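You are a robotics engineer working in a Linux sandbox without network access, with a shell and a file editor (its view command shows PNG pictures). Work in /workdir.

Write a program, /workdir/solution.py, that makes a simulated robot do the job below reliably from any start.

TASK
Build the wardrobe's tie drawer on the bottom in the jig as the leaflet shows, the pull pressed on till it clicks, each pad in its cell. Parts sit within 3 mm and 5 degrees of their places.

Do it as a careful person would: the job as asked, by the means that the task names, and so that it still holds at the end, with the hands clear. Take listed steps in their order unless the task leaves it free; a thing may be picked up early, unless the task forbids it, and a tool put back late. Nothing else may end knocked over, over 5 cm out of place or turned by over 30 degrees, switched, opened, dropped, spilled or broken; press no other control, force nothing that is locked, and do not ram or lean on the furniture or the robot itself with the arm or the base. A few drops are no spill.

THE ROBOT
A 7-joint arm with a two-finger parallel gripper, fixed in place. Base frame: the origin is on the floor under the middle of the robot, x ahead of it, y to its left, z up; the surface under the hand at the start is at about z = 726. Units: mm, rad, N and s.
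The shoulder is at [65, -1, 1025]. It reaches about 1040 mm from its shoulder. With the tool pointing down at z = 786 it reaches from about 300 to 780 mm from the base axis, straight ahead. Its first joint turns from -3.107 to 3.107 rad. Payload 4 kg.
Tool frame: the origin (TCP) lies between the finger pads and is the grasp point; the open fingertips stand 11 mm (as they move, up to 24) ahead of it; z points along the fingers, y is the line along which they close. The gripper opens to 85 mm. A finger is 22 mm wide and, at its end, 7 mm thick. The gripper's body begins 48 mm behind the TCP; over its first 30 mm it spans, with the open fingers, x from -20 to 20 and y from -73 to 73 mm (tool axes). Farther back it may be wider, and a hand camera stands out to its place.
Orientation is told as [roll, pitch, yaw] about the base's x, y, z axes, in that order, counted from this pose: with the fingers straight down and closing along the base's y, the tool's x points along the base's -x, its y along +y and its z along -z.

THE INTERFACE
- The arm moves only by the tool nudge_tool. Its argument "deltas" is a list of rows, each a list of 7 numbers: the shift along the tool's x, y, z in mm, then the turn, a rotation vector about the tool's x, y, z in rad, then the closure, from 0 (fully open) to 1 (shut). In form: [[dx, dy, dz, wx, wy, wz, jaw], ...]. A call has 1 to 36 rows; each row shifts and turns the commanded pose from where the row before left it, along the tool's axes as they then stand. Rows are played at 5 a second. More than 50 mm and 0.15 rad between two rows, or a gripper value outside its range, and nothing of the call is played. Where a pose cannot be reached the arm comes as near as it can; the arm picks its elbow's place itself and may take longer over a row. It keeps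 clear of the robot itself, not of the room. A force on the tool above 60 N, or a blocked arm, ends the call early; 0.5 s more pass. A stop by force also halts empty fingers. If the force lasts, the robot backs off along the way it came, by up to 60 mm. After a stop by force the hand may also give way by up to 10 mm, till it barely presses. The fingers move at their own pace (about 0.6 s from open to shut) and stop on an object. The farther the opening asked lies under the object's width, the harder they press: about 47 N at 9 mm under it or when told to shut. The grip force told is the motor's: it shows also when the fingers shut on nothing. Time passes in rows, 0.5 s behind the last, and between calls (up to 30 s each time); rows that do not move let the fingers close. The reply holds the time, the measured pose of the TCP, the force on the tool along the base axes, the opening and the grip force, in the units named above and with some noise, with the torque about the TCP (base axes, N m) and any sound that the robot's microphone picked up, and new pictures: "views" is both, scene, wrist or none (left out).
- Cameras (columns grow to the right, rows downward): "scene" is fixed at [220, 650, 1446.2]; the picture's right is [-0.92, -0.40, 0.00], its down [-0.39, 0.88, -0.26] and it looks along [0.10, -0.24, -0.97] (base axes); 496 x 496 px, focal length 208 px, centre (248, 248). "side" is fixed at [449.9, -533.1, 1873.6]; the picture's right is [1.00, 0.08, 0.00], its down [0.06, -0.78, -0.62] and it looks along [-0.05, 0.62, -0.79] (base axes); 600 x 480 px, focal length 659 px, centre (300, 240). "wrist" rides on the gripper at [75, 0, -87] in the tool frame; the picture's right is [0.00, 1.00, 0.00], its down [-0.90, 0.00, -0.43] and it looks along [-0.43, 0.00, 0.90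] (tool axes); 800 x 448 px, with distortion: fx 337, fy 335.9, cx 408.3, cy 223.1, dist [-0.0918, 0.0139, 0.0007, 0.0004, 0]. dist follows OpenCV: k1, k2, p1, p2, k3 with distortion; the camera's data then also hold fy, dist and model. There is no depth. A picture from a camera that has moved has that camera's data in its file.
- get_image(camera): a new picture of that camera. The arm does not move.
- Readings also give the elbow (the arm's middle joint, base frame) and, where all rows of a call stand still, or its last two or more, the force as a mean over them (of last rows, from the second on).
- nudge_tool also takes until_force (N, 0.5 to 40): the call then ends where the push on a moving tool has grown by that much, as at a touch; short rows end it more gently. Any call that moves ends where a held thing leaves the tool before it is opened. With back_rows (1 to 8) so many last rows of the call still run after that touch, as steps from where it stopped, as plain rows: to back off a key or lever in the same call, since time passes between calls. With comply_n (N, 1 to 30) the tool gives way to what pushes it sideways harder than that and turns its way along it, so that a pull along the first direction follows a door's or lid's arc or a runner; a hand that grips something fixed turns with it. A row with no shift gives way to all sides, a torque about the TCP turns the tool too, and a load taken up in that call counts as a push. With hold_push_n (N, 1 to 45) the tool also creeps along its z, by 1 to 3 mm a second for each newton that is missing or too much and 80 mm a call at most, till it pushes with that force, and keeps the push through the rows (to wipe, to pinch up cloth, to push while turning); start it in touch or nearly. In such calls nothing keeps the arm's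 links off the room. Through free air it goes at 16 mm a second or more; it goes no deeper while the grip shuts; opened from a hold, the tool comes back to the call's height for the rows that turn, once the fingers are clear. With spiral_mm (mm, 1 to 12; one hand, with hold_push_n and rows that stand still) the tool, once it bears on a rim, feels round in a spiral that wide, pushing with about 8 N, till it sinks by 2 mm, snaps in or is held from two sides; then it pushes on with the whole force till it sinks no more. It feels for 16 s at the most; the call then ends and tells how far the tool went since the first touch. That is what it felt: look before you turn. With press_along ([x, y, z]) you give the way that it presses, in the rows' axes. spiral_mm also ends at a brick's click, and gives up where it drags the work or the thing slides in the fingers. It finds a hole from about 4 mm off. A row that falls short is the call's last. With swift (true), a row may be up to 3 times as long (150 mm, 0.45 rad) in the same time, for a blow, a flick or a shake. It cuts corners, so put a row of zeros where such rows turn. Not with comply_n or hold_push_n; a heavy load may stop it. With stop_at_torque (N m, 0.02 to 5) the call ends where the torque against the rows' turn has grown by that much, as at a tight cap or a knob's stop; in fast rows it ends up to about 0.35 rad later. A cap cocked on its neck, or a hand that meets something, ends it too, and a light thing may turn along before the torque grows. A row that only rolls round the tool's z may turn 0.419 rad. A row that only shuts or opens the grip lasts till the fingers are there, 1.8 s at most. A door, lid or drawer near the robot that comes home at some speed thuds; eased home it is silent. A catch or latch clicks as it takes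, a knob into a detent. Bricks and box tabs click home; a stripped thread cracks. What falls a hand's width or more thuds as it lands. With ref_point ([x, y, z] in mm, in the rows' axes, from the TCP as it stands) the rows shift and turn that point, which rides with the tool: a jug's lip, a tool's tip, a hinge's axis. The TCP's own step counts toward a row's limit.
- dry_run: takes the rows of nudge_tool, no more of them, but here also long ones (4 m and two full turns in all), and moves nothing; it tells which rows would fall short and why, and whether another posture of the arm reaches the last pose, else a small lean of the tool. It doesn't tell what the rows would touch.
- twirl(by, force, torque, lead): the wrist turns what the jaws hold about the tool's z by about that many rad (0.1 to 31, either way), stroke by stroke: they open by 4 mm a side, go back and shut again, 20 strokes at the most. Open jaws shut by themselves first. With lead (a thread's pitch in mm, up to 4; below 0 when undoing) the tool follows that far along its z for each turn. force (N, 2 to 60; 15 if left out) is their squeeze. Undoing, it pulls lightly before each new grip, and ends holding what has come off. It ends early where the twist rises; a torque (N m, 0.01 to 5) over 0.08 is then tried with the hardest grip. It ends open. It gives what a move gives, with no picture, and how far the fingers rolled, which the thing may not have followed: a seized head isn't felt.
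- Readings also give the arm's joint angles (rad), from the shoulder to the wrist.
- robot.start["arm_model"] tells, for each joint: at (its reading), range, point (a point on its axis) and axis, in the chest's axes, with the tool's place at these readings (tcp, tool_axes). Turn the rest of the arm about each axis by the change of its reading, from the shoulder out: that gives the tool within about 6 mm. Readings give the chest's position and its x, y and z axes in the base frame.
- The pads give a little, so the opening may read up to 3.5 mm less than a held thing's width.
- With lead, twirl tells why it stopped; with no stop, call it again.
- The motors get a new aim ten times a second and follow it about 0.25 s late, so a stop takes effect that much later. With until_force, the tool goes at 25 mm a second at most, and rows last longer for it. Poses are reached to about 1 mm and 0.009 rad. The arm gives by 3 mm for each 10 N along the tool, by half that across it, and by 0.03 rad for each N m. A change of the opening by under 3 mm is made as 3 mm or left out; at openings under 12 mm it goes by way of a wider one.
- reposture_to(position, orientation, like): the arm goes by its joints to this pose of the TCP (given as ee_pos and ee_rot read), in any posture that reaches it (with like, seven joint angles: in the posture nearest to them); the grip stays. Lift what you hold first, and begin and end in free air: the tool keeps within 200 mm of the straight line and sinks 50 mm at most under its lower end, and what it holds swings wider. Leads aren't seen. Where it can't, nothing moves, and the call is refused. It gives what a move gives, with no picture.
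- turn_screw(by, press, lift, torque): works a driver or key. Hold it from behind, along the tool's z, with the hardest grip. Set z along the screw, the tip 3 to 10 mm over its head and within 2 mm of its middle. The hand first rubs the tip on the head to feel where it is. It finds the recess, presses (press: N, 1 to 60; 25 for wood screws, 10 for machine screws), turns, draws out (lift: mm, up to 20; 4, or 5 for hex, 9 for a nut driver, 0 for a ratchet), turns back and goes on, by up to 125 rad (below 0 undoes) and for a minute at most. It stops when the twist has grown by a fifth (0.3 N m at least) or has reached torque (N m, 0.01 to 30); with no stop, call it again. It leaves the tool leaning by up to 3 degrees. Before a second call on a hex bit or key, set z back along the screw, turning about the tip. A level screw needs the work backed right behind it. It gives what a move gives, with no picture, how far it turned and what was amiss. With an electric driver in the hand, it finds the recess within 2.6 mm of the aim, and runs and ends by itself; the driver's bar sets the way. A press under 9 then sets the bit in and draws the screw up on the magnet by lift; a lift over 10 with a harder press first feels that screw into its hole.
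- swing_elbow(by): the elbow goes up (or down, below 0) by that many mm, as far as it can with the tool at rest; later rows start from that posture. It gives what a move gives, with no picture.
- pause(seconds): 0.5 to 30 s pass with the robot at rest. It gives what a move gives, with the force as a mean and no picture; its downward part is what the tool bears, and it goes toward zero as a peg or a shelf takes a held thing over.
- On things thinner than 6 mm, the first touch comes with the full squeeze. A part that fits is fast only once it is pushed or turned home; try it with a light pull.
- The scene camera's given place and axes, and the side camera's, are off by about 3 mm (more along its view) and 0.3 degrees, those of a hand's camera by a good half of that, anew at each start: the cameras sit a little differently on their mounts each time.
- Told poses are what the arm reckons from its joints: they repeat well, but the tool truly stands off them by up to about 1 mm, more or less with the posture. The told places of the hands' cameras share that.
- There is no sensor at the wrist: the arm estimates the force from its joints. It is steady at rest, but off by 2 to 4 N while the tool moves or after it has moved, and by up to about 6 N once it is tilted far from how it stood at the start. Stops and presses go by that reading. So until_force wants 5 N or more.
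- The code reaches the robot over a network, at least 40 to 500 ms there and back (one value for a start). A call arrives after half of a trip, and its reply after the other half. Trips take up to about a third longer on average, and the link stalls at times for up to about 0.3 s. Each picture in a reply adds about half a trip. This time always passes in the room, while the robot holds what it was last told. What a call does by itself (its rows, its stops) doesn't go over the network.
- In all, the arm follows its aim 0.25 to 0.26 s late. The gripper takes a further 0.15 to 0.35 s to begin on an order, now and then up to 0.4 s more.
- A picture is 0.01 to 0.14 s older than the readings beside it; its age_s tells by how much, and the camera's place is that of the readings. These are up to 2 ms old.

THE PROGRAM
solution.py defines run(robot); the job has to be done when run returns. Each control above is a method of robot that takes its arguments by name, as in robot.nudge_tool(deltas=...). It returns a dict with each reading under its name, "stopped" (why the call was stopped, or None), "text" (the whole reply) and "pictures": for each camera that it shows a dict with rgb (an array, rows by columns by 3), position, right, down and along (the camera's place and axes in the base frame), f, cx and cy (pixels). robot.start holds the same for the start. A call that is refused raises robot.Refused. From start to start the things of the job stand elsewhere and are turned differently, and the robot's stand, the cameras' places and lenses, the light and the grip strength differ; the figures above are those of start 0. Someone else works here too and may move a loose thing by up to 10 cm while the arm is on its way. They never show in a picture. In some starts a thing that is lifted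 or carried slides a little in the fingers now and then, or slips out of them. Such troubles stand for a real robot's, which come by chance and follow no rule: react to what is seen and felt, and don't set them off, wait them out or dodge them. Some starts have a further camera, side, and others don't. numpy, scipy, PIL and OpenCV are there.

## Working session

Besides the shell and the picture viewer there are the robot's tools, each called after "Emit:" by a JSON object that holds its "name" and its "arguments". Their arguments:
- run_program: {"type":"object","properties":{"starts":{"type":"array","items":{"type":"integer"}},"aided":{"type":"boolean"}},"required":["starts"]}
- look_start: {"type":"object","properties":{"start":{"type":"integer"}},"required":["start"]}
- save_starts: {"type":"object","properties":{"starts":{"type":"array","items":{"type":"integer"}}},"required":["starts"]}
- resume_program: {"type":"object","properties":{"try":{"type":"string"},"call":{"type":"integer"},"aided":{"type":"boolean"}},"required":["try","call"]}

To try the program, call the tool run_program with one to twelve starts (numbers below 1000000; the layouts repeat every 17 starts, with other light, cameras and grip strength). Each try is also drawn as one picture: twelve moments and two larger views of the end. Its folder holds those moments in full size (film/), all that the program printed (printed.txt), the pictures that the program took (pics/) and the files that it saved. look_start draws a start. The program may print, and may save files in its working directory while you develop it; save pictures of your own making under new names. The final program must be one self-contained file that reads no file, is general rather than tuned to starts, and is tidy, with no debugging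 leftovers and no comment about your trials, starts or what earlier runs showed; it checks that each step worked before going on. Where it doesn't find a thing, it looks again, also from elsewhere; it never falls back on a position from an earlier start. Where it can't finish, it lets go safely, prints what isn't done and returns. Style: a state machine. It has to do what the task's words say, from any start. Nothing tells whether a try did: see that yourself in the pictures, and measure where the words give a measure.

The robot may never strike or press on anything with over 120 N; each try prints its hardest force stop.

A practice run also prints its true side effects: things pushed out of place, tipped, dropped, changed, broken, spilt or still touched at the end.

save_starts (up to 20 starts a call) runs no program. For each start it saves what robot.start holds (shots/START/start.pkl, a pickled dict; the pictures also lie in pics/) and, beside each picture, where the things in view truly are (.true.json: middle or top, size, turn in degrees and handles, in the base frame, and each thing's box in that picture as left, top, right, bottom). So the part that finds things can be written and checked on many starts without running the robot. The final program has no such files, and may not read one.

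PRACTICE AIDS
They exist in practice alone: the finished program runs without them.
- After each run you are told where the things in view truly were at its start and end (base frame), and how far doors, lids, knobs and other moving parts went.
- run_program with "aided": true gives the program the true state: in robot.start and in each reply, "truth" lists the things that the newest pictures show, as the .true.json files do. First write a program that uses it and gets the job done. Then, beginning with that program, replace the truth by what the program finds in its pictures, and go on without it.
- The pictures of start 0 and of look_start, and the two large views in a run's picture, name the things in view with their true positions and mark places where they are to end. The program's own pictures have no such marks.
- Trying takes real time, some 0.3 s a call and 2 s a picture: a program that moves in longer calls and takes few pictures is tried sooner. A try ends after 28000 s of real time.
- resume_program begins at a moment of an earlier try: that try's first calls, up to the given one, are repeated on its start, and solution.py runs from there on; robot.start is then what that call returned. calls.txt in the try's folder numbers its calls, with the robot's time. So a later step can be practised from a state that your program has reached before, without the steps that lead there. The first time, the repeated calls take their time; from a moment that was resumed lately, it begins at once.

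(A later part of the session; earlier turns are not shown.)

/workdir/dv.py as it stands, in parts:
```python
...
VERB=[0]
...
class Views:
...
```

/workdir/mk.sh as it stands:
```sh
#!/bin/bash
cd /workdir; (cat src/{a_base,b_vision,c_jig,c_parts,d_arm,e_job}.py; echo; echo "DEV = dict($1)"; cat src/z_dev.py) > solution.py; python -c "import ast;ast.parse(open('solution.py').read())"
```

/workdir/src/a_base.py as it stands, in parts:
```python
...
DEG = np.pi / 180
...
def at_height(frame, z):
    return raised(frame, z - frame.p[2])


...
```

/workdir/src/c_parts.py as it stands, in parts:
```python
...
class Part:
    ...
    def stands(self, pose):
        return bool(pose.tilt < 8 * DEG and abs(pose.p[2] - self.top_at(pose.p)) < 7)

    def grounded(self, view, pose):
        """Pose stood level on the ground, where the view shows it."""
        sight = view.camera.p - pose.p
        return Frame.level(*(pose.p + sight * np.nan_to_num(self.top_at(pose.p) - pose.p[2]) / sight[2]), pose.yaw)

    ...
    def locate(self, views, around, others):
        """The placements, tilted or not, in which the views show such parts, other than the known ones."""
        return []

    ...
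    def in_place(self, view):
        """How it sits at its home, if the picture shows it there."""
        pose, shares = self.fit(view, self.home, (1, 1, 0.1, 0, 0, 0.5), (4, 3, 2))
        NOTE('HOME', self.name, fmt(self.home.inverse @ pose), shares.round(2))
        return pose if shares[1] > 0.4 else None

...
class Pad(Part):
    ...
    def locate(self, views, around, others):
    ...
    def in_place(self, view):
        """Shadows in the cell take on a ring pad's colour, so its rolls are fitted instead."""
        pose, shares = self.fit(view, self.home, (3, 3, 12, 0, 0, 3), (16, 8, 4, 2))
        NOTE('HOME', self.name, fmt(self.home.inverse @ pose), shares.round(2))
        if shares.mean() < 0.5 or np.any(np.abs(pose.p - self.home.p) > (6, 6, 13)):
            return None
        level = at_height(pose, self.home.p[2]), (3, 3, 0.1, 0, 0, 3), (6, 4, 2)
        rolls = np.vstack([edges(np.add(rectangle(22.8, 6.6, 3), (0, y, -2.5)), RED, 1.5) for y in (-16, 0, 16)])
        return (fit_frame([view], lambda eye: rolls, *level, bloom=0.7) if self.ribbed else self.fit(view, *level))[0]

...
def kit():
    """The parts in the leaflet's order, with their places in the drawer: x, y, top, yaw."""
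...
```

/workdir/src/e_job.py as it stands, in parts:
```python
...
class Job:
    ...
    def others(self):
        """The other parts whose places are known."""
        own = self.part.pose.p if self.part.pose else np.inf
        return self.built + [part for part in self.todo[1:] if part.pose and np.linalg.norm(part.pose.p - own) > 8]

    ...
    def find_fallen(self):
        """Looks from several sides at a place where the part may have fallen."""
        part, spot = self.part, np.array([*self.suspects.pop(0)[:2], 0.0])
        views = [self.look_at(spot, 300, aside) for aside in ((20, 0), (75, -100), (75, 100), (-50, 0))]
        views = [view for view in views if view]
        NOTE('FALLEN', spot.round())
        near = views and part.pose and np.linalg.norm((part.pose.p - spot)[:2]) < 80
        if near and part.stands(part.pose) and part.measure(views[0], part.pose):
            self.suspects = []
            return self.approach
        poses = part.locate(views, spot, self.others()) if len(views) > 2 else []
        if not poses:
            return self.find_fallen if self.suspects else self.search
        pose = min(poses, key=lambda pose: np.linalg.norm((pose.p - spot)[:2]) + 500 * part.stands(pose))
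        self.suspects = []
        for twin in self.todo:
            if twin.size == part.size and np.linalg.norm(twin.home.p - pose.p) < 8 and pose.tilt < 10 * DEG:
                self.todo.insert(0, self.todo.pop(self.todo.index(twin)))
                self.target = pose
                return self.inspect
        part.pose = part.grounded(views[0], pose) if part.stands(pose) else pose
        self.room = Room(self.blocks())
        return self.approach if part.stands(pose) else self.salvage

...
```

```bash
cd /workdir && sed -n 331,520p src/e_job.py; cat mkres.py; cat tmp/l1.py tmp/p7.py; cat an.py; cat dv.py; cat sc.py
```

```text
                break
            arm.move(raised(arm.aim, -2))
            while arm.caught(free):
                NOTE('CAUGHT', round(arm.aim.p[2] - tool.p[2], 1), (arm.give - free).round(2))
                if not wiggles:
                    return self.try_again("it does not enter its joints")
                arm.wiggle(wiggles.pop(0), 1.2 if abs(arm.give[0] - free[0]) < 2.5 else 0)
        if not self.holding():
            raise Trouble("it slipped out of the fingers")
        return self.press_pull if isinstance(part, Pull) else self.seat

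    def seat(self):
        """Pushes the panel down until a firm push takes it no further."""
        arm, part = self.arm, self.part
        home = (self.target @ self.held.inverse).p[2]
        arm.lower(home, 15, stride=5)
        for _ in range(6):
            if arm.press(28) < 1 or arm.tool.p[2] < home - 2:
                break
        proud = arm.tool.p[2] - home
        NOTE('SEATED', fmt(self.target.inverse @ arm.tool @ self.held))
        if proud > min(part.entry[0] / 2, 10):
            return self.try_again("it does not go home")
        self.let_go(part.gap)
        return self.push_home if abs(proud) > 1.3 else self.inspect

    def push_home(self):
        """Presses on the panel's top near both ends with the fingertips, and feels how high it stands."""
        arm, part = self.arm, self.part
        for force in (30, 45):
            proud = []
            for point in self.target([(-0.72 * part.joint, 0, 0), (0.72 * part.joint, 0, 0)]):
                easy = arm.easy_yaw(point)
                self.touch_top(point, easy + wrap(self.target.yaw + np.pi / 2 - easy, np.pi))
                arm.press(force)
                proud.append(arm.tool.p[2] - fingertip(0) - point[2])
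                arm.go(raised(arm.aim, 20), stride=15)
            NOTE('PROUD', np.round(proud, 2))
            self.felt = np.abs(proud).max() < 1.6
            if self.felt:
                return self.inspect
        part.pose = raised(self.target, np.mean(proud))
        raise Trouble("it does not sit at its height")

    def press_pull(self):
        """Presses the pull till it clicks: in the grip, then harder with the fingertips on its top."""
        arm, part = self.arm, self.part
        arm.lower((self.target @ self.held.inverse).p[2], 8, stride=3)
        arm.press(24)
        NOTE('SEATED', fmt(self.target.inverse @ arm.tool @ self.held), arm.clicked)
        self.let_go(part.gap)
        if not arm.clicked:
            self.touch_top(self.target((0, part.CHANNEL, 0)), yaw_and_lean(arm.aim.R)[0])
            for force in (30, 42, 52, 58):
                if not arm.clicked:
                    arm.press(force)
            part.pose = at_height(self.target, arm.tool.p[2] - fingertip(0))
            arm.go(raised(arm.aim, 30), stride=15)
        if not arm.clicked:
            raise Trouble("it does not click")
        self.felt = True
        return self.inspect

    def lay_pad(self):
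        """Lowers the pad into its cell as far as the fingers clear the walls, and lets it go."""
        arm, part = self.arm, self.part
        _, self.target, fall = self.landing(self.held)
        if self.target is None:
            raise Trouble("it cannot be put home from this grip")
        tool = self.target @ self.held.inverse
        self.carry(raised(tool, 72))
        arm.settle(raised(tool, 72), self.held(part.middle))
        arm.lower(tool.p[2] + fall, 7, stride=5)
        NOTE('fall', round(fall, 1), fmt(self.target.inverse @ arm.tool @ self.held))
        if arm.tool.p[2] > tool.p[2] + fall + 3 or not self.holding():
            self.suspects = [self.target.p]
            raise Trouble("it does not enter its cell")
        self.let_go(part.size[1] + 5)
        return self.inspect

    def inspect(self):
        """Looks whether the part sits in its place, and notes how."""
        part = self.part
        view = self.look_at(part.home.p, 185) if isinstance(part, Pad) else self.overview()
        part.home = min(part.alike(part.home), key=lambda home: abs(wrap(home.yaw - self.target.yaw)))
        for wall in self.built[:4] * (len(self.built) < 6):
            wall.pose = wall.in_place(view) or wall.home
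        part.pose = part.in_place(view) or (part.home if self.felt else None)
        if part.pose is None and isinstance(part, Panel):
            return self.push_home
        if part.pose is None:
            self.suspects = [part.home.p]
            raise Trouble("it is not seen in its place")
        NOTE('SITS', (part.pose.p - part.home.p).round(2), round(wrap(part.pose.yaw - part.home.yaw) / DEG, 1))
        if isinstance(part, Pad) and np.linalg.norm((part.pose.p - part.home.p)[:2]) > NUDGE and self.nudges < 3:
            return self.nudge_pad
        self.built.append(self.todo.pop(0))
        return self.next_part

    def nudge_pad(self):
        """Draws the pad to the middle of its cell with the fingertips on its top."""
        arm, part = self.arm, self.part
        self.nudges += 1
        shift = (part.home.p - part.pose.p) * [1, 1, 0]
        easy = arm.easy_yaw(part.pose.p)
        self.touch_top(part.pose.p - 6 * unit(shift), easy + wrap(-easy, np.pi))
        down = raised(arm.aim, -3)
        arm.move(down, Frame(down.p + 1.15 * (shift + unit(shift)), down.R), stride=2, rest=1)
        arm.go(raised(arm.aim, 30), stride=8)
        return self.inspect

    # ------------------------------------------------------------ states: setting things right

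    def recover(self):
        """Decides how to go on after a trouble."""
        arm, part = self.arm, self.part
        arm.move(rest=1)
        if self.held is not None and self.holding():
            if self.troubles < PATIENCE + 2:
                return self.put_back
        elif self.held is not None:
            NOTE('DROP', fmt(arm.tool @ self.held))
            self.suspects = [(arm.tool @ self.held).p]
        self.let_go(max(arm.gap, arm.opening + 6))
        return self.find_fallen if self.suspects else self.approach if part.pose else self.search

    def put_back(self):
        """Stands the held part where it came from, to grip it afresh."""
        arm, part = self.arm, self.part
        arm.go(self.passing(arm.aim, self.held), stride=6)
        stores = [part.store, part.store @ Frame(R=spin(np.pi))]
        part.pose = min(stores, key=lambda store: arm.strain(store @ self.held.inverse))
        tool = part.pose @ self.held.inverse
        arm.go(*self.route(raised(tool, 40)))
        for radius in (2, 3.5, 0):
            arm.lower(tool.p[2] - 8, 8, stride=5)
            arm.press(12)
            if not radius or arm.tool.p[2] < tool.p[2] + 4 or not isinstance(part, Panel):
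                break
            arm.wiggle(radius, 2)
        self.let_go(part.gap)
        return self.find_fallen if self.suspects else self.approach

    def salvage(self):
        """Takes a fallen part as it lies."""
        arm, part, ways = self.arm, self.part, []
        for tool, width, depth in part.takes():
            above = tool.moved([0, 0, -60, 0, 0, 0])
            if arm.reaches(tool, above, raised(tool, 90)):
                crowding = max(self.room.overlap(pose, width + 16, 1).max() for pose in (tool, above))
                ways.append((3 * max(0, crowding) + arm.strain(tool) / 4 - min(depth, 18), tool, above, width))
        if not ways:
            raise Trouble("it cannot be reached")
        cost, tool, above, width = min(ways, key=lambda way: way[0])
        NOTE('SALVAGE', round(cost, 1), width, fmt(part.pose), fmt(tool))
        self.suspects = [part.pose.p]
        arm.go(*self.route(above), gap=width + 16)
        if not arm.move(tool, stride=6, until_force=7):
            arm.move(arm.aim.moved([0, 0, -3, 0, 0, 0]))
        self.close_on(width)
        self.held = Frame(arm.tool.inverse(tool.p) * [1, 0, 1]) @ tool.inverse @ part.pose
        arm.go(self.passing(arm.aim, self.held), stride=12)
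        return self.set_down

    def set_down(self):
        """Lets the part go on the floor of the empty rack, turned so that it comes to lie the right way up."""
        arm, part = self.arm, self.part
        spot = np.array([*RACKS[0].top.p[:2], RACK_FLOOR])
        tools = [tool_frame(spot, yaw, heading(yaw + np.pi / 2) * lean)
                 for yaw, lean in product(np.arange(4) * np.pi / 2, np.radians((0, 25, -25, 45, -40, 55)))]
        tools = [raised(tool, RACK_FLOOR - (tool @ self.held)(part.corners)[:, 2].min()) for tool in tools]
        tool = min((tool for tool in tools if arm.reaches(tool, raised(tool, 90))), key=lambda tool: arm.strain(tool) / 10
                   + max(0, np.arccos(abs((tool @ self.held).R[2, 2])) - 35 * DEG) / DEG)
        arm.go(*self.route(raised(tool, 25)))
        arm.lower(tool.p[2] - 8, 7, stride=5)
        self.suspects, part.pose = [spot], None
        self.let_go(self.width + 20)
        self.troubles += 1
        return self.find_fallen

    def finish(self):
        self.overview()
        return None


def run(robot):
    Job(robot).run()
# usage: mkres.py TRY N "extra dev options" : builds solution.py to resume just before part N; prints the call number
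import sys,pickle,re,subprocess,numpy as np
t,n=sys.argv[1],int(sys.argv[2]); M=pickle.load(open(f'runs/{t}/views.pkl','rb'))[-1]
st=M.get('start') or pickle.load(open(f"shots/{t.split('start')[1]}/start.pkl",'rb'))
L=open(f'runs/{t}/notes.txt').read().split('\n'); i=[k for k,l in enumerate(L) if l.startswith('## next_part')][n]
clock=float(re.search(r't=([\d.]+)',[l for l in L[:i] if l.startswith('  t=')][-1]).group(1))
C=[l.split() for l in open(f'runs/{t}/calls.txt') if l[0].isdigit()]; call=min(C,key=lambda c:abs(float(c[1])-clock))
R=dict(n=n,work=[a.tolist() for a in M['work']],eye=[a.tolist() for a in M['eye']],start={k:st[k] for k in('arm_model','chest position','chest axes')})
subprocess.run(['./mk.sh',f'resume={R!r}, {sys.argv[3]}']); print(t,clock,call)
exec(open('dv.py').read().split("if __name__")[0])
V=Views('016_start41'); part=kit()[10]; vs=[V[i] for i in (4,5,6,7)]
sheet([draw(v,sc=.6) for v in vs]+[draw(part.masked(v),sc=.6) for v in vs],4)
VERB[0]=1
import time; t=time.time(); print(part.locate(vs,np.array([-88,-62,0]),[]),time.time()-t)
exec(open('dv.py').read().split("if __name__")[0])
K=kit(); VERB[0]=0; G=[]
def NOTE(*a): G.append(a)
for r in ('013_start34','013_start37','013_start40','013_start41','013_start43','015_start41','016_start41'):
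    V=Views(r); N=open(f'runs/{r}/notes.txt').read().split('\n'); out=r
    for l in N:
        if l.startswith('##'): st=l.split()[1]; nm=' '.join(l.split()[2:])
        if l.startswith('  view') and ('pad' in nm or 'cush' in nm) and st=='inspect':
            part=[p for p in K if p.name==nm][0]; q=part.in_place(V[int(l.split()[1])]); out+=' | %s z%s %.2f'%(q and (q.p-part.home.p)[:2].round(1),G[-1][2].split()[2],G[-1][3].mean())
    print(out)
import sys,glob,re
run=sys.argv[1]; only=sys.argv[2:] 
for d in sorted(glob.glob(f'runs/{run}_*'),key=lambda d:int(d.split('start')[1])):
    if only and d.split('start')[1] not in only: continue
    if not glob.glob(d+'/notes.txt'): continue
    L=open(d+'/notes.txt').read().split('\n'); part=None; out='== %s %s '%(d.split('start')[1],'R' if 'True' in L[0] else '')
    for l in L:
        v=[float(x) for x in re.findall(r'-?\d+\.\d*',l)]
        if l.startswith('##'):
            p=' '.join(l.split()[2:])
            if p!=part: part=p; out+=' | '+''.join(w[0] for w in p.split()[:-1])+(p.split()[-1][:2] if p else '')+':'
        elif l.startswith('lined') and (abs(v[0])>.5 or abs(v[1])>.5 or abs(v[5])>.2): out+='[%.1f %.1f %.2f]'%(v[0],v[1],v[5])
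        elif l.startswith('CAUGHT'): out+=' c%.0f:%.1f/%.1f'%tuple(v)
        elif l.startswith('PECK') and l.split()[1]!='0': out+=' P'
        elif l.startswith('SLID'): out+=' S(%.1f,%.1f,%.1f)'%(v[0],v[2],v[4])
        elif l.startswith('SEATED') and (abs(v[2])>1.5 or 'False' in l): out+=' =%.1f'%v[2]+(' noclick' if 'False' in l else '')
        elif l.startswith('TROUBLE'): out+=' !'+('left' if 'left the' in l else l.split()[-1][:7])
        elif l.startswith('DROP') and v: out+='@(%.0f,%.0f,%.0f)'%tuple(v[:3])
        elif l.startswith('Traceback'): out+=' EXC'
    print(out[:900])
import pickle,sys,glob
for f in 'a_base b_vision c_jig c_parts d_arm'.split(): exec(open(f'src/{f}.py').read())
np.set_printoptions(suppress=True,linewidth=170)
def fmt(f): return '(%.2f %.2f %.2f | %.2f %.2f %.2f)' % (*f.p, *(Rotation.from_matrix(f.R).as_rotvec() / DEG))
VERB=[0]
def NOTE(*a):
    if VERB[0]: print('     ',*a)
import json
class Views:
    def __init__(s,run):
        s.dir=glob.glob(f'runs/{run}*' if '_' not in run else f'runs/{run}')[0]; s.meta=pickle.load(open(s.dir+'/views.pkl','rb'))
        s.files={}
        for f in sorted(glob.glob(s.dir+'/pics/*_wrist.json')):
            j=json.load(open(f)); s.files[tuple(j['position']),tuple(j['down']),j.get('age_s')]=f[:-4]+'png'
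    def __len__(s): return len(s.meta)
    def __getitem__(s,i):
        d=s.meta[i]; p=dict(d['pic']); p['rgb']=cv2.imread(s.files[tuple(p['position']),tuple(p['down']),p.get('age_s')])[:,:,::-1]
        v=View(p,Frame(*d['tool']),Frame(*d['eye']),d['opening']); v.truth=d['truth']; v.work=Frame(*d['work']); v.clock=d['clock']; return v
views=Views
def old9(s):
    J,c,log=pickle.load(open(f'runs/009_start{s}/log.pkl','rb')); jig=Frame([*c[:2],741],J)
    T={t:Frame(r['ee_pos'],Rotation.from_euler('xyz',r['ee_rot']).as_matrix()@FINGERS_DOWN) for t,r,p in log}
    p=log[0][2]; u,_,vt=np.linalg.svd(np.array([p[k] for k in ('right','down','along')]).T); eye=Frame(CAMERA_IN_TOOL,T[log[0][0]].R.T@u@vt)
    mk=lambda: {t:View(p,jig.inverse@T[t],eye,r['opening']) for t,r,p in log}
    V=mk(); j,eye,_=calibrate([V[k] for k in ('c0','c1','c2','c3')],eye); jig=jig@j
    truth={(x['name'],tuple(x['centre'])):(x['name'],jig.inverse(x['centre']),x['yaw']-jig.yaw/DEG) for t,r,p in log for x in r['truth']}
    return mk(),jig,eye,list(truth.values())
def draw(v,pts=(),crop=None,sc=1,label=''):
    im=v.rgb[:,:,::-1].astype(np.uint8).copy(); x0,y0,x1,y1=crop or (0,0,800,448)
    im=cv2.resize(im[y0:y1,x0:x1],None,fx=sc,fy=sc,interpolation=cv2.INTER_CUBIC if sc>=1 else cv2.INTER_AREA)
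    for P,col in zip(pts,[(0,255,0),(0,0,255),(255,0,0),(255,0,255),(0,255,255),(255,255,0)]*3):
        for u in v.pixels(v.camera.inverse(P)): cv2.circle(im,tuple(int(round(t)) for t in (u-[x0,y0]+.5)*sc-.5),1 if sc>1 else 0,col,-1)
    cv2.putText(im,str(label),(4,14),0,.5,(0,255,255),1)
    return im
def sheet(L,n,out='tmp/m.png'):
    H=max(i.shape[0] for i in L);W=max(i.shape[1] for i in L)
    L=[cv2.copyMakeBorder(i,0,H-i.shape[0],0,W-i.shape[1],0) for i in L]; L+=[np.zeros_like(L[0])]*((-len(L))%n)
    cv2.imwrite(out,np.vstack([np.hstack(L[i:i+n]) for i in range(0,len(L),n)]))
if __name__=='__main__':
    V=views(sys.argv[1]); sheet([draw(V[int(k)],sc=float(sys.argv[3]),label=k) for k in sys.argv[4:]],int(sys.argv[2]))
# score the last aided view of each try against the places
exec(open('dv.py').read().split("if __name__")[0])
def score(truth,verbose=False):
    b=[t for t in truth if t['name']=='drawer bottom'][0]
    return b
if __name__=='__main__':
  for d in sorted(glob.glob(f'runs/{sys.argv[1]}_*'),key=lambda d:int(d.split('start')[1])):
    if not glob.glob(d+'/views.pkl'): continue
    m=pickle.load(open(d+'/views.pkl','rb'))[-1]; W=Frame(*m['work']); T=m['truth']
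    if not T: continue
    b=[t for t in T if t['name']=='drawer bottom'][0]; 
    B=Frame.level(*b['centre'][:2],b['foot_top_z'][1],W.yaw+wrap(b['yaw']*DEG-W.yaw,np.pi/2)); out=d.split('start')[1]+' jig(%.1f %.1f %.1f)'%(*(W.inverse@B).p[:2],(W.inverse@B).yaw/DEG)
    for p in kit():
        key=p.name.split()[-1]; key={'divider':' '.join(p.name.split()[-2:])}.get(key,key)
        C=[t for t in T if key in t['name']]
        if not C: out+=f' {p.name}:?'; continue
        P=[B.inverse@Frame.level(*t['centre'][:2],t['foot_top_z'][1],t['yaw']*DEG) for t in C]
        q=min(P,key=lambda q:np.linalg.norm(q.p-p.home.p)); e=q.p-p.home.p; a=wrap(q.yaw-p.home.yaw,np.pi/2 if isinstance(p,Pad) or key=='side' else 2*np.pi/p.turns)/DEG
        if np.linalg.norm(e[:2])>1.8 or abs(e[2])>1.2 or abs(a)>2 or (isinstance(p,Pad) and len(sys.argv)>2): out+=' | '+''.join(w[0] for w in p.name.split()[:-1])+p.name.split()[-1][:2]+':%.1f %.1f %.1f %.1f°'%(*e,a)
    print(out)
```

```bash
cd /workdir && python tmp/p7.py; python - <<'E'
s=open('src/c_parts.py').read()
s=s.replace("level = at_height(pose, self.home.p[2]), (3, 3, 0.1, 0, 0, 3), (6, 4, 2)","level = self.home, (3, 3, 0.1, 0, 0, 3), (7, 4, 2) if self.ribbed else (12, 6, 3, 2)")
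open('src/c_parts.py','w').write(s)
E
echo; python tmp/p7.py; python sc.py 013 p; cat mock.py
```

```text
013_start34 | [ 1.4 -1.1] z-6.41 0.77 | [-0.4 -1.1] z1.01 1.00 | [-0.6 -0.4] z1.40 1.00 | [-3.8  1.5] z5.39 0.58 | [ 1.4 -0.2] z1.77 0.67
013_start37 | [ 2.  -0.7] z-0.97 0.97 | [ 0.5 -0.2] z4.71 1.00 | [ 0.1 -0.2] z3.12 0.97 | [0.7 1.2] z6.01 0.79
013_start40 | [0.9 1.4] z1.29 0.83 | [1.2 0.9] z1.16 0.96 | [-0.   1.4] z1.20 0.98 | [1.7 0.8] z3.65 0.66 | [0.3 5.9] z9.67 0.55
013_start41 | [1.1 0.4] z-8.79 0.78 | [-0.3 -0.2] z0.09 1.00 | [-1.  -0.4] z-0.62 1.00 | [-1.4  1.5] z-1.61 0.85 | [-0.8  1.6] z-6.97 0.93
013_start43 | [1.  1.6] z-3.02 0.94 | [0.4 0.6] z3.57 1.00 | [0.1 0.9] z5.08 1.00 | [-0.7  0.1] z3.63 0.75 | [-1.8  2.3] z-4.60 0.67
015_start41 | [0.2 1.8] z-3.67 0.83 | [-0.1  1.6] z-1.15 0.97 | [0.5 1.2] z-0.50 1.00 | [-0.3  3.7] z-4.50 0.96 | [0.1 0.6] z-2.15 0.86
016_start41 | None z29.42 0.64

013_start34 | [ 0.  -1.1] z-6.41 0.77 | [-0.4 -1.1] z1.01 1.00 | [-0.6 -0.4] z1.40 1.00 | [-0.8  1.5] z5.39 0.58 | [ 1.4 -0.2] z1.77 0.67
013_start37 | [ 2.  -0.7] z-0.97 0.97 | [ 0.5 -0.2] z4.71 1.00 | [ 0.1 -0.2] z3.12 0.97 | [ 0.7 -0. ] z6.01 0.79
013_start40 | [0.9 1.4] z1.29 0.83 | [1.2 0.9] z1.16 0.96 | [-0.   1.4] z1.20 0.98 | [1.7 0.8] z3.65 0.66 | [ 0.1 -1. ] z9.67 0.55
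013_start41 | [0.4 0.4] z-8.79 0.78 | [-0.3 -0.2] z0.09 1.00 | [-1.  -0.4] z-0.62 1.00 | [-1.3  1.1] z-1.61 0.85 | [-0.9  1.6] z-6.97 0.93
013_start43 | [1.  1.6] z-3.02 0.94 | [0.4 0.6] z3.57 1.00 | [0.1 0.9] z5.08 1.00 | [-0.7 -0. ] z3.63 0.75 | [-1.   1.3] z-4.60 0.67
015_start41 | [0.2 1.8] z-3.67 0.83 | [-0.1  1.5] z-1.15 0.97 | [0.5 1.2] z-0.50 1.00 | [-0.3  3.7] z-4.50 0.96 | [0.1 0.5] z-2.15 0.86
016_start41 | None z29.42 0.64
34 jig(0.6 1.0 -0.1) | lwcu:0.1 -1.6 0.0 0.0° | mwcu:-0.4 -1.6 0.0 1.0° | rwcu:-0.3 -0.9 0.0 0.0° | nrpa:-0.8 0.7 0.0 1.0° | frpa:2.1 -1.9 0.0 0.0°
35 jig(-0.8 -0.1 0.1) | ba:-286.0 -96.0 -34.0 90.0° | nldi:196.0 31.0 -6.0 -90.0° | fldi:196.0 -31.0 -6.0 -90.0° | lsdi:314.5 -0.0 -6.0 0.0° | msdi:256.0 -0.0 -6.0 0.0° | rsdi:197.5 -0.0 -6.0 0.0° | pu:0.0 273.8 -70.0 -5.0° | lwcu:403.7 -74.0 -21.0 -9.0° | mwcu:345.2 -74.0 -21.0 -9.0° | rwcu:286.7 -74.0 -21.0 -9.0° | nrpa:164.3 162.0 -21.0 -2.0° | frpa:164.3 100.0 -21.0 -2.0°
37 jig(-1.0 -0.1 0.0) | lwcu:2.7 0.0 0.0 0.0° | mwcu:2.2 0.0 0.0 -0.0° | rwcu:0.7 0.0 0.0 -1.0° | nrpa:1.2 0.0 0.0 -0.0° | frpa:1.2 -62.0 0.0 -0.0°
38 jig(0.2 -0.8 0.1) | lwcu:0.1 1.2 0.0 0.0° | mwcu:8.7 3.3 14.0 -1.0° | rwcu:-49.8 3.3 14.0 -1.0° | nrpa:209.9 207.2 -21.0 5.0° | frpa:209.9 145.2 -21.0 5.0°
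40 jig(1.2 -1.6 0.1) | lwcu:0.1 2.6 0.0 0.0° | mwcu:0.3 1.9 0.0 1.0° | rwcu:-0.3 1.9 0.0 0.0° | nrpa:1.3 1.4 0.0 1.0° | frpa:-0.1 -1.2 0.0 1.0°
41 jig(-0.2 0.1 -0.0) | lwcu:0.1 1.2 0.0 1.0° | mwcu:-0.4 1.2 0.0 0.0° | rwcu:-1.7 0.5 0.0 0.0° | nrpa:-1.5 1.4 0.0 0.0° | frpa:-1.5 1.6 0.0 0.0°
43 jig(0.2 0.4 -0.0) | lwcu:-0.3 2.0 0.0 -0.0° | mwcu:0.2 1.0 0.0 -0.0° | rwcu:0.7 1.0 0.0 0.0° | nrpa:-0.8 0.0 0.0 0.0° | frpa:-0.7 1.0 0.0 0.0°
import pickle,sys,json,glob,time
src=open('solution.py').read(); exec(src)
np.set_printoptions(suppress=True)
def mock(s):
    st=pickle.load(open(f'shots/{s}/start.pkl','rb')); K=Linkage(st)
    T=[]
    for f in glob.glob(f'shots/{s}/pics/*.true.json'):
        for t in json.load(open(f))['things']:
            if not any(t['centre']==u['centre'] for u in T): T.append(t)
    b=[t for t in T if t['name']=='long divider']; J=Frame.level(*np.mean([t['centre'][:2] for t in b],0),741,(b[0]['yaw']-90)*DEG).moved([-210,0,0,0,0,0])
    loose=[(t['name'],J.inverse@Frame.level(*t['centre'][:2],t['foot_top_z'][1],t['yaw']*DEG)) for t in T]
    class R:
        start=st; Refused=KeyError; t=0; short=0; n=0
        pose=Frame(st['ee_pos'],Rotation.from_euler('xyz',st['ee_rot']).as_matrix()@FINGERS_DOWN); op=85
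        def rep(r,force=0):
            d=dict(st); d.update(ee_pos=r.pose.p,ee_rot=Rotation.from_matrix(r.pose.R@FINGERS_DOWN).as_euler('xyz'),opening=r.op,grasp_force=force,text='',heard='snap',clock=r.t); return d
        def nudge_tool(r,deltas,views,**k):
            bad=0
            for d in deltas:
                assert np.linalg.norm(d[:3])<50 and np.linalg.norm(d[3:6])<.15
                r.pose=r.pose.moved(np.array(d[:6]))
                if any(d[:6]) and r.t>3 and K.posture(r.pose) is None: bad+=1
            if bad: print('   short',bad,job.todo and job.part.name,[n for n in NOTES if n.startswith('##')][-1].split()[1],(J.inverse@r.pose).p.round())
            r.t+=len(deltas)*.2+.8; r.op=85*(1-deltas[-1][6]); f=0; r.n+=views!='none'
            if job.todo and r.op<job.part.size[1]: r.op=job.part.size[1]; f=30
            return r.rep(f)
        def reposture_to(r,position,orientation,like):
            r.pose=Frame(position,Rotation.from_euler('xyz',orientation).as_matrix()@FINGERS_DOWN); r.t+=5; return r.rep()
    g=globals(); g['find_jig']=lambda v:J; g['calibrate']=lambda V,e:(Frame(),e,1)
    def mine(p): return [(i,f) for i,(n,f) in enumerate(loose) if n.split()[-1] in p.name and np.isfinite(ground(f.p))]
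    def search(p,v): return [f for i,f in mine(p) if v.shows(v.camera.inverse(f.p))]
    def measure(p,v,q):
        for i,f in mine(p):
            if np.linalg.norm(f.p[:2]-q.p[:2])<8:
                if v.camera.p[2]<190: loose.pop(i)
                return q
    for C in (Panel,Pull,Pad): C.search=search; C.measure=measure; C.follow=lambda p,v,q:q; C.in_place=lambda p,v:p.home; C.fit=lambda p,v,q,*a:(q,np.ones(2))
    Arm.press=lambda a,f:0
    Room0=g.setdefault('Room0',Room); g['leaflet_height']=lambda y:BENCH+0*y; g['Room']=lambda b,v=None,t=None:Room0(b)
    r=R(); job=Job(r); JOB[:]=[job]; job.run(); print(s,'time',round(r.t),'pics',r.n)
for s in map(int,sys.argv[1:]): mock(s)
```

```bash
cd /workdir && cat > tmp/p8.py <<'E'
exec(open('dv.py').read().split("if __name__")[0])
K=kit(); VERB[0]=0; G=[]
def NOTE(*a): G.append(a)
for r in ('013_start34','013_start37','013_start40','013_start41','013_start43','015_start41'):
    V=Views(r); N=open(f'runs/{r}/notes.txt').read().split('\n'); out=r
    for l in N:
        if l.startswith('##'): st=l.split()[1]; nm=' '.join(l.split()[2:])
        if l.startswith('  view') and ('pad' in nm or 'cush' in nm or nm=='pull') and st=='inspect':
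            i=[p.name for p in K].index(nm)
            for part in K[i+1:]:
                q=part.in_place(V[int(l.split()[1])]); out+=' %s%.2f'%('!!' if q else '',G[-1][3].mean())
            out+=' |'
    print(out)
V=Views('016_start41')
for i in (4,5,6,7):
    q=K[10].in_place(V[i]); print(q and q.p, G[-1])
E
python tmp/p8.py
```

```text
013_start34 0.00 0.00 0.00 0.00 0.00 | 0.00 0.00 0.00 0.00 | 0.00 0.00 0.00 | 0.00 0.00 | 0.06 | |
013_start37 0.00 0.00 0.00 0.22 0.25 | 0.00 0.00 0.07 0.00 | 0.00 0.17 0.00 | 0.25 0.00 | 0.34 |
013_start40 0.00 0.00 0.00 0.15 0.20 | 0.00 0.00 0.03 0.00 | 0.00 0.12 0.00 | 0.27 0.00 | 0.34 | |
013_start41 0.00 0.00 0.00 0.00 0.00 | 0.00 0.00 0.00 0.00 | 0.00 0.00 0.00 | 0.00 0.00 | 0.00 | |
013_start43 0.00 0.00 0.00 0.03 0.04 | 0.00 0.00 0.00 0.00 | 0.00 0.07 0.00 | 0.09 0.09 | 0.27 | |
015_start41 0.00 0.00 0.00 0.00 | 0.00 0.00 0.00 | 0.00 0.00 | 0.00 | 0.00 |
[-86.34293424 -58.25596398  33.99813619] ('HOME', 'left watch cushion', '(2.54 4.12 -11.40 | 0.00 -0.00 -0.82)', array([0.82, 1.  ]))
None ('HOME', 'left watch cushion', '(-0.01 1.35 -0.14 | 0.00 0.00 0.27)', array([0.  , 0.62]))
None ('HOME', 'left watch cushion', '(1.53 7.52 -7.18 | 0.00 -0.00 0.24)', array([0.94, 0.91]))
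None ('HOME', 'left watch cushion', '(-1.50 -0.96 13.05 | 0.00 0.00 0.18)', array([0.25, 1.  ]))
```

```bash
cd /workdir && python - <<'E'
s=open('src/e_job.py').read()
old=s[s.index("        poses = part.locate(views, spot, self.others()) if len(views) > 2 else []"):s.index("        part.pose = part.grounded(views[0], pose) if")]
new='''        poses = part.locate(views, spot, self.others()) if len(views) > 2 else []
        for twin in self.todo * (isinstance(part, Pad) and len(views) > 0):
            there = any(np.linalg.norm(twin.home.p - pose.p) < 8 and pose.tilt < 10 * DEG for pose in poses)
            if twin.size == part.size and (there or twin.in_place(views[0])):
                self.todo.insert(0, self.todo.pop(self.todo.index(twin)))
                self.target, self.suspects = twin.home, []
                return self.inspect
        if not poses:
            return self.find_fallen if self.suspects else self.search
        pose = min(poses, key=lambda pose: np.linalg.norm((pose.p - spot)[:2]) + 500 * part.stands(pose))
        self.suspects = []
'''
s=s.replace(old,new)
open('src/e_job.py','w').write(s)
E
./mk.sh "" && time python mock.py 0 5 && cp -r src src_017
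```

```text
The drawer is built.
0 time 533 pics 82
The drawer is built.
5 time 507 pics 78
real	0m19.595s
user	0m19.722s
sys	0m0.060s
```

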